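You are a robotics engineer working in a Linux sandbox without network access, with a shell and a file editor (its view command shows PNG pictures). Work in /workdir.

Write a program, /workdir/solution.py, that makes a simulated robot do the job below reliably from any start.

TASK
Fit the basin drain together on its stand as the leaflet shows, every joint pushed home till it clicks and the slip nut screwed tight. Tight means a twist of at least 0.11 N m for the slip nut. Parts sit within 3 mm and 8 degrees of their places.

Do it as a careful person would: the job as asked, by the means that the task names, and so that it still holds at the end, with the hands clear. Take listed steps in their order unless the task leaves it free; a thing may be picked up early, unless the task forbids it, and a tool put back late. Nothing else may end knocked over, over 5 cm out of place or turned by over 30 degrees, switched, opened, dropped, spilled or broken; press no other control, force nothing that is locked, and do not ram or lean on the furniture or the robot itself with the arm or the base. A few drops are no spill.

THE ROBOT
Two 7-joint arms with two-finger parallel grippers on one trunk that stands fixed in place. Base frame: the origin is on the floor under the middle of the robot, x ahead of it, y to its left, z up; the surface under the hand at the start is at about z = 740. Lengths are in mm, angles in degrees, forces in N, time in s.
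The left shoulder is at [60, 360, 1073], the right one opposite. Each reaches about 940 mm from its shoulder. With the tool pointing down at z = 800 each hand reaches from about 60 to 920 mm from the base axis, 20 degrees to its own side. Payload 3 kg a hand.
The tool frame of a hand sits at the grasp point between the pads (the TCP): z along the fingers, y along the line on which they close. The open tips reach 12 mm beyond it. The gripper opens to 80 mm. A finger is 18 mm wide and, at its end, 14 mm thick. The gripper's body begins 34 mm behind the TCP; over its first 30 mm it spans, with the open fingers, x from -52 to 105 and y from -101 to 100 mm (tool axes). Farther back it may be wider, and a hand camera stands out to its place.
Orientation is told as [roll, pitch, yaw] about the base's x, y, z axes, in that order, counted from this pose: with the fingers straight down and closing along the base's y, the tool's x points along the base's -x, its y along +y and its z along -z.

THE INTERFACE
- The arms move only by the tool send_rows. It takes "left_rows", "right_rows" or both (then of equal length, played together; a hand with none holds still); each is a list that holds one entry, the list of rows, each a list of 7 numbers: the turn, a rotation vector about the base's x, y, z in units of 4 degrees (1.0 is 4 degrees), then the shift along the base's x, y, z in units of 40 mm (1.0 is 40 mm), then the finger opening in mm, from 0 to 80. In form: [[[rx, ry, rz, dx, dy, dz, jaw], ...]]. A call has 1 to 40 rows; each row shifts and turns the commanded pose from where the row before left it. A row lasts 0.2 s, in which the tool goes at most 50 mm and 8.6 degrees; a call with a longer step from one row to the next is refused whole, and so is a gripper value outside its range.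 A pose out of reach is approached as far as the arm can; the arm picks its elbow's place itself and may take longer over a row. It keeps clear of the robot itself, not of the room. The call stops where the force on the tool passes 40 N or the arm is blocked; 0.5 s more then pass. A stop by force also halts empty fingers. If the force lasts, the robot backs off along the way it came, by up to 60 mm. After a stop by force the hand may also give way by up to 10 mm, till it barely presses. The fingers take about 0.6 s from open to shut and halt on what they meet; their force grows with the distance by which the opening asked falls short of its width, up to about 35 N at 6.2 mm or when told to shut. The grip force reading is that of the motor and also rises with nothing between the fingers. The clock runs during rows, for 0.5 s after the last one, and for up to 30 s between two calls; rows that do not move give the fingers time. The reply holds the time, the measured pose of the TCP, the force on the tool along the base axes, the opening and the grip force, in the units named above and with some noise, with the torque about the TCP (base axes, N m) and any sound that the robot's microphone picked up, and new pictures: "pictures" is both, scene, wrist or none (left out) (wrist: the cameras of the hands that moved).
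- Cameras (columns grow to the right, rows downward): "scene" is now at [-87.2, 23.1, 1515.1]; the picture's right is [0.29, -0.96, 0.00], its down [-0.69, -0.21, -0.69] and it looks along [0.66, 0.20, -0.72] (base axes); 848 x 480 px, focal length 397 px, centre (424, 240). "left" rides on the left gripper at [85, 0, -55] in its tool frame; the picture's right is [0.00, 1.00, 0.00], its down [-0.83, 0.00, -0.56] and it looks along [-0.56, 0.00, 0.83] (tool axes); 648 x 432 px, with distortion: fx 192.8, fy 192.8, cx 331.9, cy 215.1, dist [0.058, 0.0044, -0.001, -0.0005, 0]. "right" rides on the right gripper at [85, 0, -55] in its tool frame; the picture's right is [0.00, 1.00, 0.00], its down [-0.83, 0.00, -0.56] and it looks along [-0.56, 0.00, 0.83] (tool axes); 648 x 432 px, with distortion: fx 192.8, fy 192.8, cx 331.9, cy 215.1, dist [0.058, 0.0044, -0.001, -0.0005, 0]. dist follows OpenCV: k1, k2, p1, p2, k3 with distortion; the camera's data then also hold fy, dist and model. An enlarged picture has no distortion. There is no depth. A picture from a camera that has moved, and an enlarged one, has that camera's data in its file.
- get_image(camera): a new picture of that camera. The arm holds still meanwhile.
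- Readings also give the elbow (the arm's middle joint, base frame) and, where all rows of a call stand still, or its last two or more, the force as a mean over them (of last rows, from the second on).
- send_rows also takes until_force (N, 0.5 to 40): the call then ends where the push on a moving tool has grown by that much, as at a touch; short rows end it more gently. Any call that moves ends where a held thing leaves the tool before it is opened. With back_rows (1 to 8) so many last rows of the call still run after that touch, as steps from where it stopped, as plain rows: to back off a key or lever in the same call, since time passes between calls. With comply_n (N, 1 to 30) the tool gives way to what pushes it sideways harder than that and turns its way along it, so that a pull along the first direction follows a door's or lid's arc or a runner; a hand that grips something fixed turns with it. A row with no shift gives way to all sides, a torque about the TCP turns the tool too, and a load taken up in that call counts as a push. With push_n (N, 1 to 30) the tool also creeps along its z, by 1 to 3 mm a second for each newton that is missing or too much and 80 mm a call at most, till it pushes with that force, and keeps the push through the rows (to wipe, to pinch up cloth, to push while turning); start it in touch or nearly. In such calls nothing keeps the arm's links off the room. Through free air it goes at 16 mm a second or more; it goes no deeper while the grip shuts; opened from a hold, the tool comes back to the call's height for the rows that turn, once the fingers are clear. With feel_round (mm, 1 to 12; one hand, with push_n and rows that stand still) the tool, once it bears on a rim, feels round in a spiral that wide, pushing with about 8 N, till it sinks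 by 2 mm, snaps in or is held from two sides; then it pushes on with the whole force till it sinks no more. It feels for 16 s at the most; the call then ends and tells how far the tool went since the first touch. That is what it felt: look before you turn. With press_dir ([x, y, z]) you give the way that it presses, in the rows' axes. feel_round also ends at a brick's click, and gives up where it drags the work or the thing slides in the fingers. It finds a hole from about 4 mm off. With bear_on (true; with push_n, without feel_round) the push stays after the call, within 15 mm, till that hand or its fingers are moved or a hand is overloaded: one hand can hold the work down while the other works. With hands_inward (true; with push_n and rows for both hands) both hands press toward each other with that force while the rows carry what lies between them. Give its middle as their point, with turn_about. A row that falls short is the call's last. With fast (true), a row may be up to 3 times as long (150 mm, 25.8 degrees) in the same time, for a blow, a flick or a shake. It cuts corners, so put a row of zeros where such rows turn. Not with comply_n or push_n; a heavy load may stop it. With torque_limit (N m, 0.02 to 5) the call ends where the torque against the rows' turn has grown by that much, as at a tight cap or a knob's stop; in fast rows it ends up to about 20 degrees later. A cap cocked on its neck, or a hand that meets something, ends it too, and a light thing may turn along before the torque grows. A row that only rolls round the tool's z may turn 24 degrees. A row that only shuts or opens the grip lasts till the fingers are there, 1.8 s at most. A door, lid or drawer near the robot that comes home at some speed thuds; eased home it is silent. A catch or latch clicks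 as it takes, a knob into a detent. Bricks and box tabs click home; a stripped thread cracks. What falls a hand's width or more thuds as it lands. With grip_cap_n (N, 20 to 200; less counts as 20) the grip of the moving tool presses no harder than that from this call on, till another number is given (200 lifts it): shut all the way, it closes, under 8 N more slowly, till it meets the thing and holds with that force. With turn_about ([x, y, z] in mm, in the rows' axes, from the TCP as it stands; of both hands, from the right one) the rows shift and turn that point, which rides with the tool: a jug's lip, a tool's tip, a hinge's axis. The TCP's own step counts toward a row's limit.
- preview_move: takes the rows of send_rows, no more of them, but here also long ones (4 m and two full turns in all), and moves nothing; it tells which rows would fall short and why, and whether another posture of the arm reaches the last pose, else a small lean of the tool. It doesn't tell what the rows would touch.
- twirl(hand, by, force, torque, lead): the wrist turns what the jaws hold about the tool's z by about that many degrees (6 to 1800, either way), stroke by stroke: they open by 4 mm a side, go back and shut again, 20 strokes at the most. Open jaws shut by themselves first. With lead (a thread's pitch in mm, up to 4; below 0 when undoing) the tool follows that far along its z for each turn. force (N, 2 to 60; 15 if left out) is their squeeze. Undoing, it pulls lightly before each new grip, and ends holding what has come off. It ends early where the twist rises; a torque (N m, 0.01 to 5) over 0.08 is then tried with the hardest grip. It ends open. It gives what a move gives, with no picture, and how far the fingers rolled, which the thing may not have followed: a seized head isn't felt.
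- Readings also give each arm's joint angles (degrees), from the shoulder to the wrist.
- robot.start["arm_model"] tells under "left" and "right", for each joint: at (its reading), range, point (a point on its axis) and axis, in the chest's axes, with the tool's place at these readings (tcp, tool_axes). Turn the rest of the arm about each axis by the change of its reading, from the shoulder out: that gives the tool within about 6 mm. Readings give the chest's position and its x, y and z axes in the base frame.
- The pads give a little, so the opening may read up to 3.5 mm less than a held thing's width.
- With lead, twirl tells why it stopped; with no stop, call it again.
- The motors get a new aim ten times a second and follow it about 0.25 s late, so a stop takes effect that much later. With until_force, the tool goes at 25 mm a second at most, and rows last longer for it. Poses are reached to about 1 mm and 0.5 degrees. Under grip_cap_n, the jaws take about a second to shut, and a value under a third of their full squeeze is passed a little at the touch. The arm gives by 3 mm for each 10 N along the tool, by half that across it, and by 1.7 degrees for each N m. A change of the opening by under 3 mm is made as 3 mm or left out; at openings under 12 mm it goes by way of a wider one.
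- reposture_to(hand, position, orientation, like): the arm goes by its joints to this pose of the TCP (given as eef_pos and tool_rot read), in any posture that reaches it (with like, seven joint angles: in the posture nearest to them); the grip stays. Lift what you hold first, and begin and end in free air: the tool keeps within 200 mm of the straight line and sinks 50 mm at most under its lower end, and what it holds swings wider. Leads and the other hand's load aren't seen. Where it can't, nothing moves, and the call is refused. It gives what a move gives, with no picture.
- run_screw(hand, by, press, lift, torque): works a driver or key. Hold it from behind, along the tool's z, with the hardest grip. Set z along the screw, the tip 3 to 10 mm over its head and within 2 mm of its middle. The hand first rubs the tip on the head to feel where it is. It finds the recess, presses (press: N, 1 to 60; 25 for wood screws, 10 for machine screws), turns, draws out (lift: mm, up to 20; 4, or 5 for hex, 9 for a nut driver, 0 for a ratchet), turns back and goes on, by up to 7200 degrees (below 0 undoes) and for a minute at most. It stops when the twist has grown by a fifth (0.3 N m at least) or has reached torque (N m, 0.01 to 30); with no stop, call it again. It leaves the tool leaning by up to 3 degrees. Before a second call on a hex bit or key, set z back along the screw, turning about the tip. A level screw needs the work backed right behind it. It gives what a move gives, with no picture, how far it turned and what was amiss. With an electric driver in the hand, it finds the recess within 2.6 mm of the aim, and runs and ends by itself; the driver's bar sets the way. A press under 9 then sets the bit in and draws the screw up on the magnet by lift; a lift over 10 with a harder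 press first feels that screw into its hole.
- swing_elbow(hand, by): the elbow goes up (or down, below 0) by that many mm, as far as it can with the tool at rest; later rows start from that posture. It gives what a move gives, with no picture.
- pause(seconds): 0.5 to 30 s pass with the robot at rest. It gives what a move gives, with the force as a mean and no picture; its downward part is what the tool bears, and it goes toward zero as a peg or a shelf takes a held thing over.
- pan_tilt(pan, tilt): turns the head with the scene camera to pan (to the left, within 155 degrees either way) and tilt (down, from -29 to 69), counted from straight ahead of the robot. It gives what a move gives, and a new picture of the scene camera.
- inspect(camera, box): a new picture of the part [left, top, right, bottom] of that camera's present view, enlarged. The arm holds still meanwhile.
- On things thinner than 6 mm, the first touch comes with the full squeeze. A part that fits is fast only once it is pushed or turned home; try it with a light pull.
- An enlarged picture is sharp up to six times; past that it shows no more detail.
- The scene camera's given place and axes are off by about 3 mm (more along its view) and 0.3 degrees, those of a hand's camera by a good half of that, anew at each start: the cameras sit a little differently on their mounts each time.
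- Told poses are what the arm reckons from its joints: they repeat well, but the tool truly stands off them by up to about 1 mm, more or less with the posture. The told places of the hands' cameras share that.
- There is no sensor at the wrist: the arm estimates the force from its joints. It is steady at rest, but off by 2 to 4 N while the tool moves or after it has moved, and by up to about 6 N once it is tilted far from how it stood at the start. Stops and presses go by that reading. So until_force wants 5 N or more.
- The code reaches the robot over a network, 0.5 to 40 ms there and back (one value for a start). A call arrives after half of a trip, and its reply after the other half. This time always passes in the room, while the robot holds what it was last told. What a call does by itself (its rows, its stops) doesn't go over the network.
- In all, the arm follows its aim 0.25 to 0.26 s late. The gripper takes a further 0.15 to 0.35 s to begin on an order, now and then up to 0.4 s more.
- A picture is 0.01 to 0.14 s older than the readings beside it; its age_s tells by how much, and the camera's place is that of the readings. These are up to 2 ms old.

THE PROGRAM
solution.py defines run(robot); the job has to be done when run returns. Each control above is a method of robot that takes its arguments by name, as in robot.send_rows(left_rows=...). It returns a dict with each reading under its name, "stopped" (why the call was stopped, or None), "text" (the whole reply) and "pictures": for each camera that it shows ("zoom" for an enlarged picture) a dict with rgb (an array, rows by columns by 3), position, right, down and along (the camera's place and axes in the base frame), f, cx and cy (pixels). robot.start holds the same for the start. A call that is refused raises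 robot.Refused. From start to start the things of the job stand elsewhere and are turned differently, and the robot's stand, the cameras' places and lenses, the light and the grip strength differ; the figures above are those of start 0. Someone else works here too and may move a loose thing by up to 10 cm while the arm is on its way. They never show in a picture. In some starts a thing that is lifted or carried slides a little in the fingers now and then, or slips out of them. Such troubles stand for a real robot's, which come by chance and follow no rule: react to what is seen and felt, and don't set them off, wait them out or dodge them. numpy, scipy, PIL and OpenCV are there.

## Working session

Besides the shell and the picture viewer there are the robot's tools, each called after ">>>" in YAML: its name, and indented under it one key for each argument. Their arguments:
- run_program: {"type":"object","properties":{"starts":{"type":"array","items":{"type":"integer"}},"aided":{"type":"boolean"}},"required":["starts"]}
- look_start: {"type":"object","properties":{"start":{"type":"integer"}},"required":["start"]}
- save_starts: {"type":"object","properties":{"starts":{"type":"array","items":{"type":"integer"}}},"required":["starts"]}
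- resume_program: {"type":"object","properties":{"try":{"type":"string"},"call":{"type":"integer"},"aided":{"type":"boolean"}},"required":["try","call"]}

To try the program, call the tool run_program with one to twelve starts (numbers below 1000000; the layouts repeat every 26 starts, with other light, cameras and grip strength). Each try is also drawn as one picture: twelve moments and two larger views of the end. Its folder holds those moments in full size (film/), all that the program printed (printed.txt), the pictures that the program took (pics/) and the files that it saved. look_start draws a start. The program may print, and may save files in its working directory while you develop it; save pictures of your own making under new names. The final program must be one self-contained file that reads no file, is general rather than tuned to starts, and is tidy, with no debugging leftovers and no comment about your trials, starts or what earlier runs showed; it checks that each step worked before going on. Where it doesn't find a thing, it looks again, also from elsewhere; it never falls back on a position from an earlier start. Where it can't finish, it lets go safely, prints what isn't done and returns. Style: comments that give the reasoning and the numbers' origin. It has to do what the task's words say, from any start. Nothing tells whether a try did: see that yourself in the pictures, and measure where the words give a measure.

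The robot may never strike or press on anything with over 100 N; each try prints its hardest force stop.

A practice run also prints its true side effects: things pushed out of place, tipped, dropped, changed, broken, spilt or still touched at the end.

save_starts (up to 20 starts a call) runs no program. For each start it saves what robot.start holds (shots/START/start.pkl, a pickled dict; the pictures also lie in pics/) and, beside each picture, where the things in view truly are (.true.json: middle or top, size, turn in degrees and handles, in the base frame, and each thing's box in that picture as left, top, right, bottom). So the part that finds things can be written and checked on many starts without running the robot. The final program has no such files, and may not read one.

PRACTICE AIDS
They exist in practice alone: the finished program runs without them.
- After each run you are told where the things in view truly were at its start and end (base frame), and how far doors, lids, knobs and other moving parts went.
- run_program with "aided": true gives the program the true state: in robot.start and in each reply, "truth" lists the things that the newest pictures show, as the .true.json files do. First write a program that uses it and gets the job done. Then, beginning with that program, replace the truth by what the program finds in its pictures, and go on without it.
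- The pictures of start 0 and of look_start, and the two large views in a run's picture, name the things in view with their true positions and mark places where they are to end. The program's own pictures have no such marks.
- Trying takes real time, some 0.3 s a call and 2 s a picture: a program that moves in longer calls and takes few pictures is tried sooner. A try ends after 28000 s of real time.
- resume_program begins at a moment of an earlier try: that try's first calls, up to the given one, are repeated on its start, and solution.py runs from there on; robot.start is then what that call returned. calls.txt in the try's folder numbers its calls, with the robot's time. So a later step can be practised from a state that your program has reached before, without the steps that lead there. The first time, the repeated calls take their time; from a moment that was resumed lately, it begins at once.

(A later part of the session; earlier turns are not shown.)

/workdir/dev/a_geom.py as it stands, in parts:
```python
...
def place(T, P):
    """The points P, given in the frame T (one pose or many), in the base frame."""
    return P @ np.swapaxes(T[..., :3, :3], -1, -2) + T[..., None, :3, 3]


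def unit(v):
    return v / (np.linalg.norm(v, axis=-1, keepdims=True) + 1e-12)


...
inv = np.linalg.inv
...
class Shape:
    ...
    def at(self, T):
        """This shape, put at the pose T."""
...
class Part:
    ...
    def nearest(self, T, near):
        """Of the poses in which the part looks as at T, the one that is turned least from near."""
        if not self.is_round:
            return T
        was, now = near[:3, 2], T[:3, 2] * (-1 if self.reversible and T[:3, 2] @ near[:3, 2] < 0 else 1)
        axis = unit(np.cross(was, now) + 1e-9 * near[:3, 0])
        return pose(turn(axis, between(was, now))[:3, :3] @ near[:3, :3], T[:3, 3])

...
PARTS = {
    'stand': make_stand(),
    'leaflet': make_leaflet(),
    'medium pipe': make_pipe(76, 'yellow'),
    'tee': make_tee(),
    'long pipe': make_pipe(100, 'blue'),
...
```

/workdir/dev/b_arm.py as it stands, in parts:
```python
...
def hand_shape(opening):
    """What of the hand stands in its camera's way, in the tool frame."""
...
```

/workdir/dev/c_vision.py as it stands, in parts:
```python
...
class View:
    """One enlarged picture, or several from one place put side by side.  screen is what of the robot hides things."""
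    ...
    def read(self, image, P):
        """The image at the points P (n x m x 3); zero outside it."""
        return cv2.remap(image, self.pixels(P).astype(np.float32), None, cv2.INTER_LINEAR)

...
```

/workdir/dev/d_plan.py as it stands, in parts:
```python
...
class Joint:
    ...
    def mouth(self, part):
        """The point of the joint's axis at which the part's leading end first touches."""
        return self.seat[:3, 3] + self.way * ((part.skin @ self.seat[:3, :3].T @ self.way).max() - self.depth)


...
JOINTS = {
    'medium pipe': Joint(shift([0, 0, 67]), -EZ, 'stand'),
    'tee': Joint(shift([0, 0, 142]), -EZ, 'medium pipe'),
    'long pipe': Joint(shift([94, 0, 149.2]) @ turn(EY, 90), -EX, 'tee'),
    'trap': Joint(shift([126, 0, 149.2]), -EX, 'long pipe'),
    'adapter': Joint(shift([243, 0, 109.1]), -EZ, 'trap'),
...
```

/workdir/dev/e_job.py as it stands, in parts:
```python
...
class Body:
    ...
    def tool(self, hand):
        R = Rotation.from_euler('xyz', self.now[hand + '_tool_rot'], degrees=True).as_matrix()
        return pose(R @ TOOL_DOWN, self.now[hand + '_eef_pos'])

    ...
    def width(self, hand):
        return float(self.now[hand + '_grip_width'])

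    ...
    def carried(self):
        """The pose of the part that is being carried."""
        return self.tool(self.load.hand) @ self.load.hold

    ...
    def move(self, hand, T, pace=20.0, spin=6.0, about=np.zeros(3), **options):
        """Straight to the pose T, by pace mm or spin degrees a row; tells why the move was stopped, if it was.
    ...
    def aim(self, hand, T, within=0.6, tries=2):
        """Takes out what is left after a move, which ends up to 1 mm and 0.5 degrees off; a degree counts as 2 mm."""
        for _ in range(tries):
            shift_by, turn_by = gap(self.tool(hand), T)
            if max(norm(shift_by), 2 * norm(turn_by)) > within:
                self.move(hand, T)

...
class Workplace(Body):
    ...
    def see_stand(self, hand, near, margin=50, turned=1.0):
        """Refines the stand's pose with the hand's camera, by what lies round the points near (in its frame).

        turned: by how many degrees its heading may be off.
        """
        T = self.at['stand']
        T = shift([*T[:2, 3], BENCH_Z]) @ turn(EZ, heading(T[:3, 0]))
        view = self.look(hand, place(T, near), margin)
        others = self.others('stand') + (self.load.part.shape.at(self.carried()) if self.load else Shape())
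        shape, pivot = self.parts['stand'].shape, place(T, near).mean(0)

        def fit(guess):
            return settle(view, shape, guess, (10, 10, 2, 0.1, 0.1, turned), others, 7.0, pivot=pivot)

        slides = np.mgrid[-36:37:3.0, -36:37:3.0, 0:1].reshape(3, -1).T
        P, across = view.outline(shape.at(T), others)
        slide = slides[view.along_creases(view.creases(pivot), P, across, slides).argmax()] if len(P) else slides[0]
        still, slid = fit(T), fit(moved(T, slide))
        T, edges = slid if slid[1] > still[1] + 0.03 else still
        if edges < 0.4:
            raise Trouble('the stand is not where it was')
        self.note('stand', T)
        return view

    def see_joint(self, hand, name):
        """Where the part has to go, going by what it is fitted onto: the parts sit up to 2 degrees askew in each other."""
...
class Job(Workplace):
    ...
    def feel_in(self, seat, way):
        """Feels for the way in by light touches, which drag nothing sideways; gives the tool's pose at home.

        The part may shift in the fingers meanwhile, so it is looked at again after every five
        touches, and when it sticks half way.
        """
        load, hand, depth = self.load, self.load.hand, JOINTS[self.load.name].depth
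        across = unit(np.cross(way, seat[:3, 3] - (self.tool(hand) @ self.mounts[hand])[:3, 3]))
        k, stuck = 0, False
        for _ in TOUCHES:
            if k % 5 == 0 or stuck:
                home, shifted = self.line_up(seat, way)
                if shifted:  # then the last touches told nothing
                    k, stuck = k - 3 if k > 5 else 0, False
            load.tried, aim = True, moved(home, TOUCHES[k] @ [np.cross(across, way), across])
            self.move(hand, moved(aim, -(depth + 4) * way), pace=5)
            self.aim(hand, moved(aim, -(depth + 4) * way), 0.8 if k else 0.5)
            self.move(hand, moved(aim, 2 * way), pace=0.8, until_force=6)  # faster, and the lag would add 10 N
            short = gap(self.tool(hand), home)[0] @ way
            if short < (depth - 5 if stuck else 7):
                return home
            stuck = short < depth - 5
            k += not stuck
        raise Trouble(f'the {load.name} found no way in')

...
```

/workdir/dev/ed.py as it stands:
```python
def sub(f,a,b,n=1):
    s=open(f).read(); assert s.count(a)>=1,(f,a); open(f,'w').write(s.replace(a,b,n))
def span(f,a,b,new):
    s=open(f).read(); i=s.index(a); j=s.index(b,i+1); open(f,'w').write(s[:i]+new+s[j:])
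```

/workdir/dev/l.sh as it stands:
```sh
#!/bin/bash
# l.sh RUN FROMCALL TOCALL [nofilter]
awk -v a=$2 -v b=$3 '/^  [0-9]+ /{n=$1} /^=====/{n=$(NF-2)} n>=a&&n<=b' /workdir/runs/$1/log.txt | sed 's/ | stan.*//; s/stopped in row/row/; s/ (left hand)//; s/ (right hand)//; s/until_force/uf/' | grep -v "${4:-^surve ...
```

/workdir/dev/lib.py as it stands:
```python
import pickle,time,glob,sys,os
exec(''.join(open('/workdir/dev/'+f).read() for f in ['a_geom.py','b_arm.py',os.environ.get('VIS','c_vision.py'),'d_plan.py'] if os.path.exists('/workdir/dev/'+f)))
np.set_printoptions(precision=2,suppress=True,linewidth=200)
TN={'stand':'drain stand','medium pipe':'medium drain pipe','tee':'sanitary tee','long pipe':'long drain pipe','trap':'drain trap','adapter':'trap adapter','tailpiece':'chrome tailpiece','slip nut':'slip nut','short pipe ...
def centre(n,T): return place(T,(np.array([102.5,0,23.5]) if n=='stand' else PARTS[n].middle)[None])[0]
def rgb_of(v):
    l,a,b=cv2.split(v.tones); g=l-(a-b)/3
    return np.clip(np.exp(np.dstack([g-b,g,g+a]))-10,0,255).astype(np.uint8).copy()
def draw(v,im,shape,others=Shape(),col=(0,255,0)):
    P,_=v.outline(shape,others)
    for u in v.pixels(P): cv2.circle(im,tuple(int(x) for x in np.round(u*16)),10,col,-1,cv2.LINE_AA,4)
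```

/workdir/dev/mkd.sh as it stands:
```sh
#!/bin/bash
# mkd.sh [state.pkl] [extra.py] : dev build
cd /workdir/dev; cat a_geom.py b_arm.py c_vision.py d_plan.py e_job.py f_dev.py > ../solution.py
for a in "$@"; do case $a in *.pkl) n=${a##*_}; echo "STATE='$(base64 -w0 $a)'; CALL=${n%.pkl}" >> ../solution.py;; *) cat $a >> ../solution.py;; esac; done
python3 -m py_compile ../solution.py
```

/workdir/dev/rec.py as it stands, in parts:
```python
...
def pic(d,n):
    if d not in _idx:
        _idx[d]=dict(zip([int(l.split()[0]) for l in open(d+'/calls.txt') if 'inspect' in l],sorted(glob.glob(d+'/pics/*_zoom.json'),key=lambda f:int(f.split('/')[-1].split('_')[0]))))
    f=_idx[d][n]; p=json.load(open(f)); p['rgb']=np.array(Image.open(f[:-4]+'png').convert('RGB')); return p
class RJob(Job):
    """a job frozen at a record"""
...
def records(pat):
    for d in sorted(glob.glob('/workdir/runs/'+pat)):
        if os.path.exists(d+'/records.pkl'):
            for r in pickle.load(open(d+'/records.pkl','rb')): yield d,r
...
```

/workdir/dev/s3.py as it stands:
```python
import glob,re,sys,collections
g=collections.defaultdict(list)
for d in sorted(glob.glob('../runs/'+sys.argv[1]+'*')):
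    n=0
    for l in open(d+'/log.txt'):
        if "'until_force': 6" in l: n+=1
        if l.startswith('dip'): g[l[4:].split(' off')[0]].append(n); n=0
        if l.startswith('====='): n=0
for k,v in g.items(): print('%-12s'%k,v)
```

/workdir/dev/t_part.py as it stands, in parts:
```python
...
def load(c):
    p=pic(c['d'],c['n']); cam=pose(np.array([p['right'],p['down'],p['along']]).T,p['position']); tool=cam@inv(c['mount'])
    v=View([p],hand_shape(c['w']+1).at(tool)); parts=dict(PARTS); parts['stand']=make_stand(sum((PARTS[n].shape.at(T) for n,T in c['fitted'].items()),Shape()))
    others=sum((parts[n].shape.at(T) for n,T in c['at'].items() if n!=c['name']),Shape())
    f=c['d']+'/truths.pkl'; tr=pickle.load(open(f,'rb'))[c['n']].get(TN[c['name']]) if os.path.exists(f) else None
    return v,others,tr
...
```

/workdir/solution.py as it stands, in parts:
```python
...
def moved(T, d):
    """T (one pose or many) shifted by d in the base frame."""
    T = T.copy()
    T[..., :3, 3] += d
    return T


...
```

```bash
cd /workdir/dev; cat > s5.py <<'E'
from rec import *
import collections
src=open('e_job.py').read()
def look(s,hand,P,margin):
    if s.v is None:
        s.v=View([pic(s.d,s.r['n'])],hand_shape(s.width(hand)+1).at(s.tool(hand))); s.v.eye+=s.tool(hand)[:3,:3]@s.offsets.get(hand,np.zeros(3))
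    return s.v
RJob.look=look
_settle=settle; Z=[2]
def settle(view,shape,T,play,*a,**k):
    if play[0]==10: play=(10,10,Z[0],*play[3:])
    return _settle(view,shape,T,play,*a,**k)
res=collections.defaultdict(list); prev=None
for d,r in records(sys.argv[1]):
    if r['kind']=='see_stand' and r['load'] and r['hand']==r['load'][0]: prev=r
    if r['kind']=='dip':
        j=RJob(d,r); h=r['hand']; n=j.load.name; C=j.carried(); joint=JOINTS[n]
        if n=='tee' or n=='slip nut': continue
        way=j.at['stand'][:3,:3]@joint.way
        m=place(inv(joint.seat),joint.mouth(PARTS[n])[None]+joint.depth*joint.way)
        out=[]
        for Z[0] in (2,0.3,0.15,0.03):
            p=RJob(d,prev); seat=p.see_joint(h,n); seat=PARTS[n].nearest(seat,C)
            mm=place(inv(seat),place(p.see_joint(h,n) if 0 else seat,np.zeros((1,3))))
            lead=m if (seat[:3,:3].T@way)@(joint.seat[:3,:3].T@joint.way)>0 else -m
            if PARTS[n].is_round: lead=lead*[0,0,1]
            e=place(C,lead)[0]-place(seat,lead)[0]; e-=way*(e@way)
            s2=place(seat,lead)[0]-p.v.eye; s2=unit(s2-way*(s2@way))
            out.append([e@s2,e@np.cross(way,s2)]); 
        res[n].append(np.ravel(out))
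for n,v in res.items():
    print(n); print(np.array(v).round(1)); print('rms',np.sqrt((np.array(v)**2).mean(0)).round(2))
E
time python3 s5.py '032*'
```

```text
medium pipe
[[-0.5  0.3 -0.5  0.3 -0.5  0.3 -0.5  0.3]
 [-1.8  0.2 -1.8  0.2 -1.8  0.2 -1.8  0.2]
 [ 0.1 -0.2  0.1 -0.2  0.1 -0.2  0.1 -0.2]
 [-1.8 -0.  -1.8 -0.  -1.8 -0.  -1.8 -0. ]
 [-0.3 -0.6 -0.3 -0.6 -0.3 -0.6 -0.3 -0.6]
 [-0.3 -0.2 -0.3 -0.2 -0.3 -0.2 -0.3 -0.2]
 [-1.  -0.8 -1.  -0.8 -1.  -0.8 -1.  -0.8]
 [-1.6 -0.4 -1.6 -0.4 -1.6 -0.4 -1.6 -0.4]]
rms [1.16 0.42 1.16 0.42 1.16 0.42 1.16 0.42]
long pipe
[[ 1.2  0.8  1.2  0.8  1.2  0.8  1.2  0.8]
 [ 0.8 -0.2  0.8 -0.2  0.8 -0.2  0.8 -0.2]
 [-0.5 -0.2 -0.5 -0.2 -0.5 -0.2 -0.5 -0.2]
 [-0.6 -1.5 -0.6 -1.5 -0.6 -1.5 -0.6 -1.5]
 [ 1.2 -0.2  1.2 -0.2  1.2 -0.2  1.2 -0.2]
 [-0.3 -0.2 -0.3 -0.2 -0.3 -0.2 -0.3 -0.2]
 [ 0.3  0.2  0.3  0.2  0.3  0.2  0.3  0.2]]
rms [0.79 0.66 0.79 0.66 0.79 0.66 0.79 0.66]
trap
[[-1.9 -1.1 -1.9 -1.1 -1.9 -1.1 -1.9 -1.1]
 [ 0.7 -0.5  0.7 -0.5  0.7 -0.5  0.7 -0.5]
 [-1.1 -1.2 -1.1 -1.2 -1.1 -1.2 -1.1 -1.2]
 [-0.7  0.2 -0.7  0.2 -0.7  0.2 -0.7  0.2]
 [-1.9 -0.5 -1.9 -0.5 -1.9 -0.5 -1.9 -0.5]
 [-0.3  0.2 -0.3  0.2 -0.3  0.2 -0.3  0.2]
 [-1.4  0.  -1.4  0.  -1.4  0.  -1.4  0. ]]
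rms [1.29 0.68 1.29 0.68 1.29 0.68 1.29 0.68]
adapter
[[-1.2  0.4 -1.2  0.4 -1.2  0.4 -1.2  0.4]
 [-1.2  0.3 -1.2  0.3 -1.2  0.3 -1.2  0.3]
 [-0.1  0.1 -0.1  0.1 -0.1  0.1 -0.1  0.1]
 [-0.8  0.1 -0.8  0.1 -0.8  0.1 -0.8  0.1]
 [-1.5  0.2 -1.5  0.2 -1.5  0.2 -1.5  0.2]
 [ 0.1  0.6  0.1  0.6  0.1  0.6  0.1  0.6]
 [-0.   0.3 -0.   0.3 -0.   0.3 -0.   0.3]]
rms [0.91 0.35 0.91 0.35 0.91 0.35 0.91 0.35]
tailpiece
[[ 0.   0.1  0.   0.1  0.   0.1  0.   0.1]
 [-0.5  0.5 -0.5  0.5 -0.5  0.5 -0.5  0.5]
 [ 0.2  0.5  0.2  0.5  0.2  0.5  0.2  0.5]
 [-0.5  0.3 -0.5  0.3 -0.5  0.3 -0.5  0.3]
 [ 0.1 -0.3  0.1 -0.3  0.1 -0.3  0.1 -0.3]
 [-0.5  0.  -0.5  0.  -0.5  0.  -0.5  0. ]
 [ 0.3 -0.2  0.3 -0.2  0.3 -0.2  0.3 -0.2]]
rms [0.36 0.32 0.36 0.32 0.36 0.32 0.36 0.32]
short pipe
[[-3.4  0.8 -3.4  0.8 -3.4  0.8 -3.4  0.8]
 [ 1.8  0.2  1.8  0.2  1.8  0.2  1.8  0.2]
 [-0.4  0.1 -0.4  0.1 -0.4  0.1 -0.4  0.1]
 [-2.3 -0.2 -2.3 -0.2 -2.3 -0.2 -2.3 -0.2]
 [ 1.2  0.3  1.2  0.3  1.2  0.3  1.2  0.3]
 [-0.6 -0.2 -0.6 -0.2 -0.6 -0.2 -0.6 -0.2]
 [ 0.3  0.1  0.3  0.1  0.3  0.1  0.3  0.1]]
rms [1.78 0.35 1.78 0.35 1.78 0.35 1.78 0.35]
cap
[[ 0.1  0.1  0.1  0.1  0.1  0.1  0.1  0.1]
 [ 0.1  0.4  0.1  0.4  0.1  0.4  0.1  0.4]
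 [ 0.  -0.   0.  -0.   0.  -0.   0.  -0. ]
 [-0.   0.1 -0.   0.1 -0.   0.1 -0.   0.1]
 [-0.2 -0.4 -0.2 -0.4 -0.2 -0.4 -0.2 -0.4]
 [ 0.2 -0.1  0.2 -0.1  0.2 -0.1  0.2 -0.1]
 [ 0.2  0.1  0.2  0.1  0.2  0.1  0.2  0.1]]
rms [0.15 0.23 0.15 0.23 0.15 0.23 0.15 0.23]
real	1m50.766s
user	1m37.672s
sys	0m2.476s
```

```bash
cd /workdir/dev; sed -i 's/^res=collections/import rec; rec.settle=settle\nres=collections/; s/(2,0.3,0.15,0.03)/(2,0.2,0.03)/' s5.py; time python3 s5.py '032*'
```

```text
medium pipe
[[-0.5  0.3  1.   0.3  1.5  0.3]
 [-1.8  0.2 -0.6  0.2  0.1  0.3]
 [ 0.1 -0.2  1.4 -0.3  1.9 -0.3]
 [-1.8 -0.  -1.1 -0.  -0.7 -0.1]
 [-0.3 -0.6  1.8 -0.5  2.7 -0.3]
 [-0.3 -0.2  2.2  0.6  2.4  0.7]
 [-1.  -0.8 -0.9 -0.8 -0.8 -0.8]
 [-1.6 -0.4 -0.  -0.6  0.8 -0.3]]
rms [1.16 0.42 1.28 0.46 1.61 0.43]
long pipe
[[ 1.2  0.8  0.9  0.6  0.8  0.6]
 [ 0.8 -0.2 -0.3 -0.1 -0.5 -0. ]
 [-0.5 -0.2  0.4 -0.2  0.5 -0.3]
 [-0.6 -1.5  0.8 -1.6  1.  -1.6]
 [ 1.2 -0.2  0.6 -0.2  0.5 -0.2]
 [-0.3 -0.2  0.9 -0.1  1.  -0.1]
 [ 0.3  0.2  0.6  0.2  0.6  0.2]]
rms [0.79 0.66 0.68 0.65 0.73 0.65]
trap
[[-1.9 -1.1 -0.  -1.4  0.  -1.4]
 [ 0.7 -0.5  0.7 -0.5  0.7 -0.5]
 [-1.1 -1.2  0.1 -1.1  0.2 -1.1]
 [-0.7  0.2  0.7  0.2  0.8  0.2]
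 [-1.9 -0.5 -0.5 -0.5 -0.4 -0.5]
 [-0.3  0.2  0.4  0.2  0.5  0.2]
 [-1.4  0.  -0.2  0.1 -0.1  0.1]]
rms [1.29 0.68 0.47 0.73 0.47 0.73]
adapter
[[-1.2  0.4 -1.1  0.4 -0.9  0.4]
 [-1.2  0.3 -0.8  0.3 -0.7  0.3]
 [-0.1  0.1  0.6  0.2  0.6  0.2]
 [-0.8  0.1 -0.7  0.1 -0.6  0.1]
 [-1.5  0.2 -0.4  0.2 -0.4  0.2]
 [ 0.1  0.6  0.1  0.6  0.1  0.6]
 [-0.   0.3  0.1  0.3  0.1  0.3]]
rms [0.91 0.35 0.62 0.35 0.57 0.35]
tailpiece
[[ 0.   0.1 -0.1  0.1 -0.2  0.1]
 [-0.5  0.5 -0.4  0.5 -0.4  0.5]
 [ 0.2  0.5  0.3  0.5  0.3  0.5]
 [-0.5  0.3 -0.4  0.3 -0.4  0.3]
 [ 0.1 -0.3  0.  -0.3  0.  -0.3]
 [-0.5  0.  -0.7  0.1 -0.7  0.1]
 [ 0.3 -0.2  0.4 -0.2  0.4 -0.2]]
rms [0.36 0.32 0.39 0.33 0.4  0.33]
short pipe
[[-3.4  0.8 -2.3  0.8 -2.2  0.8]
 [ 1.8  0.2  0.2  0.1 -0.4  0.2]
 [-0.4  0.1 -0.4  0.1 -0.4  0.1]
 [-2.3 -0.2 -2.3 -0.2 -2.3 -0.2]
 [ 1.2  0.3 -0.7  0.2 -1.1  0.2]
 [-0.6 -0.2  0.5 -0.2  0.6 -0.1]
 [ 0.3  0.1 -0.2  0.1 -0.3  0.1]]
rms [1.78 0.35 1.28 0.33 1.31 0.33]
cap
[[ 0.1  0.1  0.2  0.2  0.3  0.2]
 [ 0.1  0.4  0.3  0.4  0.4  0.4]
 [ 0.  -0.   0.2 -0.   0.3 -0. ]
 [-0.   0.1  0.1  0.1  0.2  0.1]
 [-0.2 -0.4  0.  -0.3  0.2 -0.3]
 [ 0.2 -0.1  0.3 -0.1  0.4 -0.1]
 [ 0.2  0.1  0.3  0.1  0.4  0.1]]
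rms [0.15 0.23 0.25 0.23 0.29 0.23]
real	1m20.941s
user	1m13.736s
sys	0m1.775s
```

```bash
cd /workdir/dev; grep -ho "stan \[[0-9]*, [-0-9]*, [0-9]*\]" ../runs/03*/log.txt | sed 's/.*, //' | sort | uniq -c; grep -h "^fingers" ../runs/032*/log.txt
cat > e1.py <<'E'
from ed import *
sub('e_job.py',"""        shape, pivot = self.parts['stand'].shape, place(T, near).mean(0)

        def fit(guess):
            return settle(view, shape, guess, (10, 10, 2, 0.1, 0.1, turned), others, 7.0, pivot=pivot)
""","""        shape, pivot = self.parts['stand'].shape, place(T, near).mean(0)
        height = 0.25 if hand in self.offsets else 2.0  # it stands on the bench: what is in doubt is the camera's height

        def fit(guess):
            return settle(view, shape, guess, (10, 10, height, 0.1, 0.1, turned), others, 7.0, pivot=pivot)
""")
sub('e_job.py',"""            self.move(hand, moved(aim, -(depth + 4) * way), pace=5)
            self.aim(hand, moved(aim, -(depth + 4) * way), 0.8 if k else 0.5)
""","""            self.move(hand, moved(aim, -(depth + 6) * way), pace=5)
            self.aim(hand, moved(aim, -(depth + 6) * way), 0.8 if k else 0.5)
""")
E
python3 e1.py; ./mkd.sh; tail -3 ../solution.py | cut -c1-200; grep -c STOP ../solution.py
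```

```text
   2678 763]
    278 764]
      9 765]
fingers left [-1.1  1.3  3. ]
fingers right [-0.6  2.4  2.3]
fingers left [0.7 2.6 0.7]
fingers right [0.6 1.1 1.2]
fingers left [ 1.9 -0.5  0.8]
fingers right [2.  1.5 0. ]
fingers left [ 2.7  0.9 -1.6]
fingers right [1.3 0.9 0.6]
fingers left [ 0.1 -0.6  1.1]
fingers right [0.8 0.2 2.8]
fingers left [0.1 0.3 1. ]
fingers right [-0.4 -0.5 -2.7]
fingers left [ 1.6 -1.7  0.4]
fingers right [ 2.6  1.  -1.6]
fingers left [-0.8  1.6  2.5]
fingers right [-3.2  0.6  3.2]
    try: _run(spy)
    except Exception: log(traceback.format_exc()); print(traceback.format_exc()[-400:])
    pickle.dump(D.records,open('records.pkl','wb')); pickle.dump(D.truths,open('truths.pkl','wb')); flush(); log('cpu %.0f'%time.process_time()); print('; '.join(D.troubles)[:200])
0
```

>>> run_program:
  starts: [137,138,139,140,141,142,143,144]
  aided: true

```text
start 137: the program ran to its end; ended at 918 s after 460 calls; force stops 0; side effects: none; picture: runs/035_start137/film.png
truly, at the start (base frame, mm): drain stand middle [725.0, 188.0, 763.0], turned -90.0 degrees; chrome tailpiece middle [610.0, 631.0, 795.0], turned 22.0 degrees; medium drain pipe middle [630.0, 518.0, 764.0], turned 122.0 degrees; sanitary tee middle [785.0, 426.0, 768.0], turned 9.0 degrees; long drain pipe middle [574.0, 25.0, 764.0], turned -31.0 degrees; drain trap middle [731.0, -119.0, 769.0], turned -166.0 degrees; trap adapter middle [590.0, 291.0, 763.0], turned 39.0 degrees; slip nut middle [594.0, 377.0, 748.0], turned -80.0 degrees; short drain pipe middle [593.0, 165.0, 764.0], turned -63.0 degrees; test cap middle [775.0, 562.0, 750.0], turned -31.0 degrees
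truly, at the end (base frame, mm): drain stand middle [725.0, 185.0, 763.0], turned -91.0 degrees; chrome tailpiece middle [723.0, 43.0, 910.0], turned -99.0 degrees; medium drain pipe middle [727.0, 287.0, 807.0], turned 104.0 degrees; sanitary tee middle [727.0, 270.0, 882.0], turned -91.0 degrees; long drain pipe middle [725.0, 193.0, 889.0], turned 179.0 degrees; drain trap middle [723.0, 88.0, 839.0], turned 100.0 degrees; trap adapter middle [723.0, 43.0, 872.0], turned 39.0 degrees; slip nut middle [723.0, 43.0, 891.0], turned -171.0 degrees; short drain pipe middle [727.0, 287.0, 948.0], turned 74.0 degrees; test cap middle [727.0, 287.0, 971.0], turned -32.0 degrees

start 138: the program ran to its end; ended at 854 s after 426 calls; force stops 0; side effects: none; picture: runs/035_start138/film.png
truly, at the start (base frame, mm): drain stand middle [725.0, 187.0, 763.0], turned -90.0 degrees; chrome tailpiece middle [741.0, 399.0, 795.0], turned 176.0 degrees; medium drain pipe middle [606.0, 362.0, 764.0], turned -33.0 degrees; sanitary tee middle [831.0, 389.0, 768.0], turned 173.0 degrees; long drain pipe middle [573.0, -89.0, 764.0], turned 170.0 degrees; drain trap middle [740.0, -127.0, 769.0], turned -162.0 degrees; trap adapter middle [607.0, 255.0, 763.0], turned -92.0 degrees; slip nut middle [653.0, 517.0, 748.0], turned -69.0 degrees; short drain pipe middle [598.0, 74.0, 764.0], turned 69.0 degrees; test cap middle [843.0, 501.0, 750.0], turned -84.0 degrees
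truly, at the end (base frame, mm): drain stand middle [723.0, 192.0, 763.0], turned -93.0 degrees; chrome tailpiece middle [717.0, 50.0, 910.0], turned -169.0 degrees; medium drain pipe middle [728.0, 294.0, 807.0], turned 102.0 degrees; sanitary tee middle [728.0, 278.0, 882.0], turned -93.0 degrees; long drain pipe middle [724.0, 200.0, 889.0], turned 178.0 degrees; drain trap middle [719.0, 95.0, 839.0], turned 166.0 degrees; trap adapter middle [717.0, 50.0, 872.0], turned -50.0 degrees; slip nut middle [717.0, 50.0, 891.0], turned -134.0 degrees; short drain pipe middle [728.0, 294.0, 948.0], turned 88.0 degrees; test cap middle [728.0, 294.0, 971.0], turned 78.0 degrees

start 139: the program ran to its end; ended at 838 s after 416 calls; force stops 0; side effects: none; picture: runs/035_start139/film.png
truly, at the start (base frame, mm): drain stand middle [741.0, 182.0, 763.0], turned -93.0 degrees; chrome tailpiece middle [667.0, 409.0, 795.0], turned 30.0 degrees; medium drain pipe middle [600.0, 392.0, 778.0], turned -75.0 degrees; sanitary tee middle [837.0, 448.0, 768.0], turned 53.0 degrees; long drain pipe middle [598.0, 20.0, 764.0], turned 44.0 degrees; drain trap middle [712.0, -146.0, 769.0], turned -177.0 degrees; trap adapter middle [612.0, 261.0, 763.0], turned -121.0 degrees; slip nut middle [661.0, 497.0, 748.0], turned -6.0 degrees; short drain pipe middle [588.0, 169.0, 764.0], turned -102.0 degrees; test cap middle [693.0, 589.0, 750.0], turned 10.0 degrees
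truly, at the end (base frame, mm): drain stand middle [740.0, 183.0, 763.0], turned -94.0 degrees; chrome tailpiece middle [729.0, 42.0, 910.0], turned 69.0 degrees; medium drain pipe middle [747.0, 286.0, 807.0], turned -79.0 degrees; sanitary tee middle [746.0, 269.0, 882.0], turned -94.0 degrees; long drain pipe middle [740.0, 192.0, 889.0], turned 176.0 degrees; drain trap middle [733.0, 87.0, 839.0], turned 52.0 degrees; trap adapter middle [729.0, 42.0, 872.0], turned 150.0 degrees; slip nut middle [729.0, 42.0, 891.0], turned 127.0 degrees; short drain pipe middle [747.0, 285.0, 948.0], turned 87.0 degrees; test cap middle [747.0, 285.0, 971.0], turned 130.0 degrees

start 140: the program ran to its end; ended at 944 s after 470 calls; force stops 0; side effects: none; picture: runs/035_start140/film.png
truly, at the start (base frame, mm): drain stand middle [769.0, 233.0, 763.0], turned -97.0 degrees; chrome tailpiece middle [769.0, 464.0, 795.0], turned -137.0 degrees; medium drain pipe middle [548.0, 551.0, 764.0], turned 56.0 degrees; sanitary tee middle [665.0, 503.0, 768.0], turned 2.0 degrees; long drain pipe middle [622.0, 15.0, 764.0], turned -20.0 degrees; drain trap middle [791.0, -82.0, 769.0], turned 160.0 degrees; trap adapter middle [571.0, 256.0, 763.0], turned 142.0 degrees; slip nut middle [855.0, 532.0, 748.0], turned 113.0 degrees; short drain pipe middle [593.0, 162.0, 764.0], turned 166.0 degrees; test cap middle [624.0, 650.0, 750.0], turned 28.0 degrees
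truly, at the end (base frame, mm): 
106 reposture_to was refused: it found no way there; nothing moved

start 141: the program ran to its end; ended at 974 s after 487 calls; force stops 0; side effects: none; picture: runs/035_start141/film.png
truly, at the start (base frame, mm): drain stand middle [831.0, 182.0, 763.0], turned -112.0 degrees; chrome tailpiece middle [765.0, 441.0, 795.0], turned 156.0 degrees; medium drain pipe middle [632.0, 345.0, 778.0], turned -74.0 degrees; sanitary tee middle [707.0, 574.0, 768.0], turned 109.0 degrees; long drain pipe middle [632.0, 9.0, 764.0], turned 22.0 degrees; drain trap middle [798.0, -139.0, 769.0], turned -149.0 degrees; trap adapter middle [658.0, 253.0, 763.0], turned -81.0 degrees; slip nut middle [897.0, 447.0, 748.0], turned 111.0 degrees; short drain pipe middle [627.0, 125.0, 764.0], turned -123.0 degrees; test cap middle [668.0, 423.0, 750.0], turned 83.0 degrees; lead plug middle [667.0, -479.0, 746.0], turned -90.0 degrees; lead plug middle [745.0, -479.0, 746.0], turned -90.0 degrees
truly, at the end (base frame, mm): drain stand middle [828.0, 179.0, 763.0], turned -112.0 degrees; chrome tailpiece middle [772.0, 48.0, 910.0], turned 133.0 degrees; medium drain pipe middle [867.0, 273.0, 807.0], turned 129.0 degrees; sanitary tee middle [860.0, 258.0, 882.0], turned -113.0 degrees; long drain pipe middle [830.0, 187.0, 889.0], turned 157.0 degrees; drain trap middle [789.0, 90.0, 839.0], turned 147.0 degrees; trap adapter middle [772.0, 48.0, 872.0], turned -103.0 degrees; slip nut middle [772.0, 48.0, 891.0], turned 89.0 degrees; short drain pipe middle [867.0, 273.0, 948.0], turned 172.0 degrees; test cap middle [867.0, 273.0, 971.0], turned -136.0 degrees
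108 reposture_to was refused: it found no way there; nothing moved

start 142: the program ran to its end; ended at 981 s after 485 calls; force stops 0; side effects: none; picture: runs/035_start142/film.png
truly, at the start (base frame, mm): drain stand middle [791.0, 182.0, 763.0], turned -92.0 degrees; chrome tailpiece middle [726.0, 545.0, 795.0], turned 174.0 degrees; medium drain pipe middle [667.0, 262.0, 764.0], turned 64.0 degrees; sanitary tee middle [812.0, 450.0, 768.0], turned 85.0 degrees; long drain pipe middle [665.0, -114.0, 764.0], turned -72.0 degrees; drain trap middle [837.0, -118.0, 769.0], turned -157.0 degrees; trap adapter middle [650.0, 3.0, 763.0], turned 123.0 degrees; slip nut middle [676.0, 430.0, 748.0], turned -129.0 degrees; short drain pipe middle [640.0, 159.0, 764.0], turned 109.0 degrees; test cap middle [634.0, 550.0, 750.0], turned 31.0 degrees; lead plug middle [667.0, -479.0, 746.0], turned -90.0 degrees; lead plug middle [745.0, -479.0, 746.0], turned -90.0 degrees; lead plug middle [628.0, -529.0, 746.0], turned -90.0 degrees
truly, at the end (base frame, mm): drain stand middle [795.0, 186.0, 763.0], turned -92.0 degrees; chrome tailpiece middle [787.0, 45.0, 910.0], turned 142.0 degrees; medium drain pipe middle [799.0, 289.0, 807.0], turned 118.0 degrees; sanitary tee middle [798.0, 272.0, 882.0], turned -93.0 degrees; long drain pipe middle [794.0, 195.0, 889.0], turned 177.0 degrees; drain trap middle [789.0, 90.0, 839.0], turned 151.0 degrees; trap adapter middle [787.0, 45.0, 872.0], turned 45.0 degrees; slip nut middle [787.0, 45.0, 891.0], turned 5.0 degrees; short drain pipe middle [799.0, 289.0, 948.0], turned 87.0 degrees; test cap middle [799.0, 289.0, 971.0], turned 163.0 degrees

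start 143: the program ran to its end; ended at 835 s after 416 calls; force stops 0; side effects: none; picture: runs/035_start143/film.png
truly, at the start (base frame, mm): drain stand middle [754.0, 205.0, 763.0], turned -91.0 degrees; chrome tailpiece middle [600.0, 522.0, 795.0], turned 16.0 degrees; medium drain pipe middle [614.0, 335.0, 764.0], turned 141.0 degrees; sanitary tee middle [789.0, 451.0, 795.0], turned 8.0 degrees; long drain pipe middle [621.0, 19.0, 764.0], turned 134.0 degrees; drain trap middle [766.0, -92.0, 769.0], turned -165.0 degrees; trap adapter middle [603.0, 227.0, 763.0], turned -168.0 degrees; slip nut middle [777.0, 624.0, 748.0], turned 72.0 degrees; short drain pipe middle [541.0, 63.0, 764.0], turned 9.0 degrees; test cap middle [602.0, 428.0, 750.0], turned -177.0 degrees
truly, at the end (base frame, mm): drain stand middle [756.0, 206.0, 763.0], turned -91.0 degrees; chrome tailpiece middle [753.0, 64.0, 910.0], turned -154.0 degrees; medium drain pipe middle [759.0, 309.0, 807.0], turned 56.0 degrees; sanitary tee middle [758.0, 292.0, 882.0], turned -91.0 degrees; long drain pipe middle [757.0, 215.0, 889.0], turned 179.0 degrees; drain trap middle [754.0, 109.0, 839.0], turned 34.0 degrees; trap adapter middle [753.0, 64.0, 872.0], turned 25.0 degrees; slip nut middle [753.0, 64.0, 891.0], turned -111.0 degrees; short drain pipe middle [759.0, 309.0, 948.0], turned 89.0 degrees; test cap middle [759.0, 309.0, 971.0], turned -3.0 degrees
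18 the part slipped out of the fingers

start 144: the program ran to its end; ended at 1012 s after 508 calls; force stops 6, the hardest at 55 N; side effects: none; picture: runs/035_start144/film.png
truly, at the start (base frame, mm): drain stand middle [805.0, 220.0, 763.0], turned -103.0 degrees; chrome tailpiece middle [696.0, 508.0, 795.0], turned 91.0 degrees; medium drain pipe middle [595.0, 420.0, 764.0], turned 117.0 degrees; sanitary tee middle [806.0, 543.0, 768.0], turned -76.0 degrees; long drain pipe middle [621.0, 8.0, 790.0], turned -99.0 degrees; drain trap middle [781.0, -105.0, 769.0], turned -180.0 degrees; trap adapter middle [647.0, 213.0, 763.0], turned -99.0 degrees; slip nut middle [651.0, 327.0, 748.0], turned 114.0 degrees; short drain pipe middle [652.0, 102.0, 764.0], turned 163.0 degrees; test cap middle [661.0, 617.0, 750.0], turned 166.0 degrees
truly, at the end (base frame, mm): drain stand middle [801.0, 217.0, 763.0], turned -104.0 degrees; chrome tailpiece middle [767.0, 79.0, 910.0], turned -120.0 degrees; medium drain pipe middle [826.0, 316.0, 807.0], turned 106.0 degrees; sanitary tee middle [822.0, 300.0, 882.0], turned -104.0 degrees; long drain pipe middle [803.0, 225.0, 889.0], turned 167.0 degrees; drain trap middle [778.0, 123.0, 839.0], turned 0.0 degrees; trap adapter middle [767.0, 79.0, 872.0], turned -157.0 degrees; slip nut middle [767.0, 79.0, 891.0], turned -80.0 degrees; short drain pipe middle [826.0, 316.0, 948.0], turned -71.0 degrees; test cap middle [826.0, 316.0, 971.0], turned -163.0 degrees
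14 the hand met something on its way; 24 the hand met something on its way; 31 stopped (left hand): the force on the tool passed its limit at 53 N (the readings are from after the stop); the commanded
```

```bash
cd /workdir/dev; python3 s3.py 035; grep -h "TROUBLE" ../runs/035*/log.txt | cut -c1-170; W=200 ./l.sh 035_start144 0 75 '^zzz'
```

```text
medium pipe  [2, 1, 1, 1, 1, 1, 1, 1]
tee          [1, 1, 1, 1, 1, 1, 1, 1]
long pipe    [1, 1, 2, 2, 2, 1, 2, 2]
trap         [4, 2, 1, 2, 2, 13, 1, 1]
adapter      [2, 1, 1, 1, 2, 2, 1, 1]
tailpiece    [1, 1, 1, 1, 1, 2, 1, 1]
slip nut     [1, 1, 1, 1, 1, 1, 1, 1]
short pipe   [12, 1, 1, 4, 1, 1, 1, 1]
cap          [1, 2, 1, 1, 1, 1, 1, 1]
TROUBLE 106 reposture_to was refused: it found no way there; nothing moved
TROUBLE 108 reposture_to was refused: it found no way there; nothing moved
TROUBLE 18 the part slipped out of the fingers
TROUBLE 14 the hand met something on its way
TROUBLE 24 the hand met something on its way
TROUBLE 31 stopped (left hand): the force on the tool passed its limit at 53 N (the readings are from after the stop); the commanded pose is now the measured one
TROUBLE 37 stopped (left hand): the force on the tool passed its limit at 51 N (the readings are from after the stop); the commanded pose is now the measured one
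TROUBLE 43 stopped (left hand): the force on the tool passed its limit at 44 N (the readings are from after the stop); the commanded pose is now the measured one
TROUBLE 49 stopped (left hand): the force on the tool passed its limit at 41 N (the readings are from after the stop); the commanded pose is now the measured one
TROUBLE 444 the part slipped out of the fingers
===== medium pipe call 0 cpu 1
 1 repo l t1 [ 450.1 480. 1170.1] [ 0. -0.1 0. ] F [ 1.3 -0.1 0.3] w80.0 dq1 
fingers left [0.5 0.9 1.1]
 3 repo r t4 [ 449.8 -330.1 1150.7] [ 0. -0.2 -0.1] F [-0.8 0.8 -1.3] w80.0 dq0 
fingers right [ 0.9 0.8 -1.9]
search medium pipe v007 m0.81 [597.6 415.4 764. ] err[ 2.6 -4.6 0. ] 0.3s
search long pipe v007 m0.83 [624.5 3.8 788.7] err[ 3.5 -4.2 -1.3] 0.3s
search short pipe v007 m0.84 [655. 96.8 764.1] err[ 3. -5.2 0.1] 0.3s
search cap v007 m0.86 [663.6 611.7 749.7] err[ 2.6 -5.3 -0.3] 0.6s
search trap v007 m0.78 [ 785. -109.1 768.3] err[ 4. -4.1 -0.7] 6.0s
search stand v007 m0.78 [806.7 214.2 763.4] err[ 1.7 -5.8 0.4] 1.6s
search tee v007 m0.66 [809.7 537.3 768.1] err[ 3.7 -5.7 0.1] 6.5s
search adapter v007 m0.84 [650.5 208.3 762.7] err[ 3.5 -4.7 -0.3] 1.2s
search leaflet v007 m0.90 [982.7 250.3 793.9] err 2.0s
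search slip nut v007 m0.83 [653.9 322.3 747.9] err[ 2.9 -4.7 -0.1] 1.1s
search tailpiece v007 m0.43 [961.5 345.1 756. ] err[ 265.5 -162.9 -39. ] 3.6s
settle stand v008 e0.66 moved [-1.2 4.3 -0.2] [-0. 0.1 0.3] [805.9 218.3 763.4] err[ 0.9 -1.7 0.4] yaw-102.8
settle stand v008 e0.66 moved [-1.2 1.3 -0.2] [-0. 0.1 0.3] [805.9 218.3 763.4] err[ 0.9 -1.7 0.4] yaw-102.8
survey bias [-1.2 4.3 0. ] wall 728
plan medium pipe ('left', 'hold', array([ 0. , 2.1, 18.1]), 'z', array([-0.6, -0.3, -0.7]), 'q', array([-14., 61., 1., 60., 10., 103., 14.]), None) 0.2s
 9 send l t32 [ 450. 480.1 1170.3] [0. 0. 0.] F [-0.2 -0.1 0.6] w68.0 
 10 repo l t34 [ 607.5 486.1 1058.2] [-5.6 21.9 13.1] F [-0.5 -0.7 2.2] w68.0 dq0 
 11 repo l t36 [670.2 455.5 835.6] [ 0.5 43.6 28.3] F [ 2.2 -3. 24.9] w68.0 dq1 
search medium pipe v012 m0.78 [594. 419.4 763.9] err[-1. -0.6 -0.1] 0.4s
 13 send l t38 [666.4 454.4 832. ] [ 1.2 42.4 28.6] F [ 0.1 -0.1 2.6] w68.0 ['row 2: the force on the tool passed its limit at 55 N (the readings are from after the stop)'] medi [595, 420, 764] y117.0
 14 send l t39 {'uf': 14} [664.4 452.2 832.3] [ 1.4 42.2 29. ] F [-1.1 -0.3 6.7] w68.0 ['row 1: FORCE'] medi [595, 420, 764] y117.0 t90
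TROUBLE 14 the hand met something on its way
 15 send l t40 [666.6 454.4 833.4] [ 1. 42.5 28.3] F [-2.8 -1.8 11.2] w68.0 
 16 repo l t42 [ 603.5 484.7 1060.8] [-5.5 20.6 13.1] F [ 0.9 -1.3 1. ] w68.0 dq0 
 17 repo l t44 [ 449.5 480.2 1170.3] [ 0.1 -0.1 0. ] F [ 0.9 -0.6 1.5] w68.0 dq2 
search tailpiece v019 m0.43 [958.1 347.2 756. ] err[ 262.1 -160.8 -39. ] 3.5s
survey med 0.81 lon 0.83 sho 0.84 cap 0.87 tra 0.78 sta 0.78 tee 0.66 ada 0.85 sli 0.83 tai 0.47 bias [-3.6 4. 0. ] wall 728
plan medium pipe ('left', 'hold', array([ 0. , 2.1, 18.1]), 'z', array([-0.6, -0.3, -0.7]), 'q', array([-14., 60., 1., 61., 10., 103., 14.]), None) 0.2s
 20 repo l t51 [ 604.6 485. 1057.4] [-5. 21.6 13.3] F [-0.2 -0.6 2. ] w68.0 dq0 
 21 repo l t53 [667.2 456.5 835.3] [ 1. 43.6 28.8] F [-0.2 -1.2 24.4] w68.0 dq1 
search medium pipe v022 m0.79 [594. 419.2 763.7] err[-1. -0.8 -0.3] 0.4s
 23 send l t55 [664.2 454.4 832.2] [ 1.8 42.4 29.7] F [ 1.3 -1.3 2.6] w68.0 ['row 2: the force on the tool passed its limit at 50 N (the readings are from after the stop)'] medi [595, 420, 764] y117.0
 24 send l t56 {'uf': 14} [661.8 453.9 831.7] [ 1.6 42.6 29.6] F [ 0.7 -0.8 2. ] w68.0 ['row 1: FORCE'] medi [595, 420, 764] y117.0 t90
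TROUBLE 24 the hand met something on its way
 25 send l t57 [664.9 454.2 832.9] [ 1.1 42.7 29.3] F [-2. -2. 5.2] w68.0 
 26 repo l t59 [ 601.8 484.6 1059.9] [-5.7 20.7 13.8] F [ 0.3 -0.9 1.4] w68.0 dq1 
 27 repo l t61 [ 449.8 480.2 1170.1] [ 0.2 -0.1 0.1] F [ 0.8 -1. -0.5] w68.0 dq1 
search tailpiece v029 m0.42 [957.4 348.9 756.5] err[ 261.4 -159.1 -38.5] 3.5s
survey med 0.81 lon 0.83 sho 0.84 cap 0.86 tra 0.78 sta 0.78 tee 0.66 ada 0.85 sli 0.83 tai 0.47 bias [-3.6 4. 0. ] wall 728
plan medium pipe ('left', 'hold', array([ 0. , 2.1, 18.1]), 'z', array([-0.6, -0.3, -0.7]), 'q', array([-14., 60., 1., 61., 10., 103., 14.]), None) 0.2s
 30 repo l t68 [ 605. 484.9 1057.7] [-5.3 21.7 13.1] F [0.3 0. 1.3] w68.0 dq0 
 31 repo l t70 [664.1 457.6 836.6] [-0.1 44.4 27.7] F [ 0.3 -1.5 6.4] w68.0 dq1 ['stopped: the force on the tool passed its limit at 53 N (the readings are from after the stop)'] medi [595, 420, 764] 
TROUBLE 31 stopped: the force on the tool passed its limit at 53 N (the readings are from after the stop); the commanded pose is now the measured one
 32 repo l t72 [ 603.3 486.2 1062.3] [-6.1 21.4 13. ] F [ 1.1 -0.4 1. ] w68.0 dq0 
 33 repo l t74 [ 449.8 480.3 1169.5] [ 0.2 -0.1 -0.2] F [ 1. -0.7 1.8] w68.0 dq2 
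search tailpiece v035 m0.42 [957.2 348.9 756.7] err[ 261.2 -159.1 -38.3] 3.5s
survey med 0.81 lon 0.83 sho 0.84 cap 0.86 tra 0.78 sta 0.78 tee 0.67 ada 0.85 sli 0.83 tai 0.48 bias [-3.6 4. 0. ] wall 728
plan medium pipe ('left', 'hold', array([ 0. , 2.1, 18.1]), 'z', array([-0.6, -0.3, -0.7]), 'q', array([-14., 60., 1., 61., 10., 103., 14.]), None) 0.2s
 36 repo l t81 [ 605. 484.9 1056.6] [-5.3 21.7 13.1] F [-0.1 -0.5 1.6] w68.0 dq0 
 37 repo l t83 [664.4 456.8 836.3] [ 0. 44.5 28. ] F [ 1.2 -1.3 5. ] w68.0 dq1 ['stopped: the force on the tool passed its limit at 51 N (the readings are from after the stop)'] medi [595, 420, 764] y
TROUBLE 37 stopped: the force on the tool passed its limit at 51 N (the readings are from after the stop); the commanded pose is now the measured one
 38 repo l t85 [ 603.9 486.7 1062. ] [-6.3 21.5 13. ] F [ 0.7 -1. 0.9] w68.0 dq1 
 39 repo l t87 [ 449.9 480.2 1169.8] [-0.2 0. 0.1] F [ 1.6 -0.1 1.4] w68.0 dq1 
search tailpiece v041 m0.42 [958. 347.1 756. ] err[ 262. -160.9 -39. ] 3.5s
survey med 0.81 lon 0.83 sho 0.84 cap 0.86 tra 0.78 sta 0.78 tee 0.67 ada 0.85 sli 0.83 tai 0.47 bias [-3.6 4. 0. ] wall 728
plan medium pipe ('left', 'hold', array([ 0. , 2.1, 18.1]), 'z', array([-0.6, -0.3, -0.7]), 'q', array([-14., 60., 1., 61., 10., 103., 14.]), None) 0.2s
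 42 repo l t95 [ 604.5 484.6 1057.2] [-5.6 21.6 13.1] F [ 1.3 -0.6 2. ] w68.0 dq1 
 43 repo l t97 [664.5 458.9 843.6] [-0.7 43.6 27. ] F [ 0. -1.3 2. ] w68.0 dq3 ['stopped: the force on the tool passed its limit at 44 N (the readings are from after the stop)'] medi [595, 420, 764] y
TROUBLE 43 stopped: the force on the tool passed its limit at 44 N (the readings are from after the stop); the commanded pose is now the measured one
 44 repo l t99 [ 602.2 485.9 1065.4] [-6.1 21.1 12.7] F [ 0.5 -1.1 1.8] w68.0 dq0 
 45 repo l t101 [ 449.5 479.5 1170.4] [-0.1 -0.3 0. ] F [ 1.5 -0.6 1. ] w68.0 dq2 
search tailpiece v047 m0.43 [957.8 347.2 756. ] err[ 261.8 -160.8 -39. ] 3.4s
survey med 0.81 lon 0.83 sho 0.84 cap 0.86 tra 0.78 sta 0.78 tee 0.67 ada 0.84 sli 0.83 tai 0.47 bias [-3.6 4. 0. ] wall 728
plan medium pipe ('left', 'hold', array([ 0. , 2.1, 18.1]), 'z', array([-0.6, -0.3, -0.7]), 'q', array([-14., 60., 1., 61., 10., 103., 14.]), None) 0.3s
 48 repo l t108 [ 605.3 484.8 1057.9] [-5.3 21.7 13.1] F [0.1 0.4 1.1] w68.0 dq0 
 49 repo l t110 [664.9 456.9 836.2] [ 0.3 44.2 28.1] F [ 0.3 -0.8 4.2] w68.0 dq1 ['stopped: the force on the tool passed its limit at 41 N (the readings are from after the stop)'] medi [595, 420, 764]
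TROUBLE 49 stopped: the force on the tool passed its limit at 41 N (the readings are from after the stop); the commanded pose is now the measured one
 50 repo l t112 [ 604.3 486.1 1061.9] [-6. 21.3 13.1] F [-0.1 -0.9 1.3] w68.0 dq1 
 51 repo l t114 [ 450.1 480.5 1169.7] [ 0.2 0. -0.1] F [ 1. -0.2 1. ] w68.0 dq2 
search tailpiece v053 m0.43 [958.1 347.1 756. ] err[ 262.1 -160.9 -39. ] 3.4s
survey med 0.81 lon 0.83 sho 0.84 cap 0.87 tra 0.78 sta 0.78 tee 0.67 ada 0.85 sli 0.83 tai 0.47 bias [-3.6 4. 0. ] wall 728
plan medium pipe ('left', 'hold', array([ 0. , 2.6, -26.5]), 'z', array([ 0.4, 0.2, -0.9]), 'q', array([ -1., 14., -8., 140., -111., 9., -51.]), None) 0.3s
 54 repo l t122 [ 526.7 547.7 1093.1] [ 27.5 14.1 -31.7] F [ 0.2 -1.8 0.6] w68.0 dq1 
 55 repo l t123 [590.2 497.3 987.8] [ 25.8 35.8 -82.4] F [ 0. -1.6 0.8] w68.0 dq5 
 56 repo l t125 [532.7 386.4 839.9] [ -0.1 29.9 -151.9] F [ 0.5 -1.4 0.5] w68.0 dq2 
search medium pipe v057 m0.82 [595.9 420. 763.5] err[ 0.9 -0. -0.5] 0.3s
 58 send l t126 [542.9 390.6 826.5] [ 0. 29.8 -151.7] F [0.5 0. 1.3] w68.0 
 59 send l t129 {'uf': 14} [571.8 407.5 766.6] [ 0.2 30.3 -151.5] F [-0.2 -1.2 1.5] w68.0 medi [595, 420, 764] y117.0 t90
 60 send l t131 [571.9 407.6 766.1] [ 0.2 30.3 -151.5] F [-0.3 -1.2 1.6] w47.4 
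 61 send l t132 [571.7 407.7 805.9] [ 0.2 30.2 -151.5] F [ 0.5 -0.2 0.2] w47.4 
hold medium pipe v062 0.88 best 0.89 n12 moved [ 0.2 0.2 -0.4] [-0. -0.1 0. ] [595.8 419.9 803.6] err[ 0.8 -0.1 -0.4]
 63 repo l t135 [571.7 408.4 916.2] [ 0. 30.5 -151.6] F [ 0.2 -1.5 -0.8] w47.4 dq6 
 64 repo l t137 [704.9 501.7 920.1] [ 5.4 22.3 -110.1] F [-0.7 -1.2 -0.4] w47.4 dq1 
 65 repo l t138 [782.3 476.8 886.3] [ 4.1 -11.2 -83.5] F [-0.1 -0.1 0.4] w47.4 dq1 
 66 repo l t140 [866.6 395.6 933.9] [ -0.3 -59.6 -72.2] F [-0.2 -0.1 1.7] w47.4 dq2 
hold medium pipe v067 0.90 best 0.91 n12 moved [-0.7 -0.6 0.4] [ 0.2 -0.1 -0.3] [867.6 392.9 907.2] err[ 0.6 -1.1 -0.8]
settle stand v068 e0.68 moved [-0.5 0.6 -0.7] [ 0.1 0.1 -0.1] [805.2 218.9 762.7] err[ 0.2 -1.1 -0.3] yaw-102.9
settle stand v068 e0.68 moved [-0.5 0.6 -0.7] [ 0.1 0.1 -0.1] [805.2 218.9 762.7] err[ 0.2 -1.1 -0.3] yaw-102.9
 69 send l t146 {'uf': 20} [827.1 320.4 872.4] [ -0.4 -59.5 -72.2] F [-0.2 1.3 3.2] w47.4 medi [828, 319, 846] y107.0 t180
hold medium pipe v070 0.90 best 0.91 n12 moved [ 0.1 0.3 -0.4] [ 0. -0.1 -0. ] [828.2 318.2 845.8] err[ 0.2 -0.8 -0.2]
 71 send l t148 [827.4 321.1 857.2] [ 0.9 -59.2 -73.3] F [0.3 0.1 2.4] w47.4 
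 72 send l t149 [826.3 321.2 857.5] [ 0.9 -59.2 -73.3] F [0.5 0.2 2.6] w47.4 
 73 send l t150 [827. 320.3 856.6] [ 0. -59. -72.5] F [-0.4 -0.3 2.4] w47.4 
 74 send l t156 {'uf': 6} [827.6 321.3 835. ] [ 0.5 -59.6 -73. ] F [-0.3 -0.4 4. ] w47.4 ['row 32: FORCE'] medi [828, 319, 808] y107.0 t180
dip medium pipe off [ 0.7 0.4 -0. ] short 2.1
 75 send l t159 {'push_n': 18} [827.1 321.4 834.6] [ 1.3 -59.9 -73.7] F [-1.4 0.3 18.8] w47.4 medi [828, 319, 808] y107.0 t179
```

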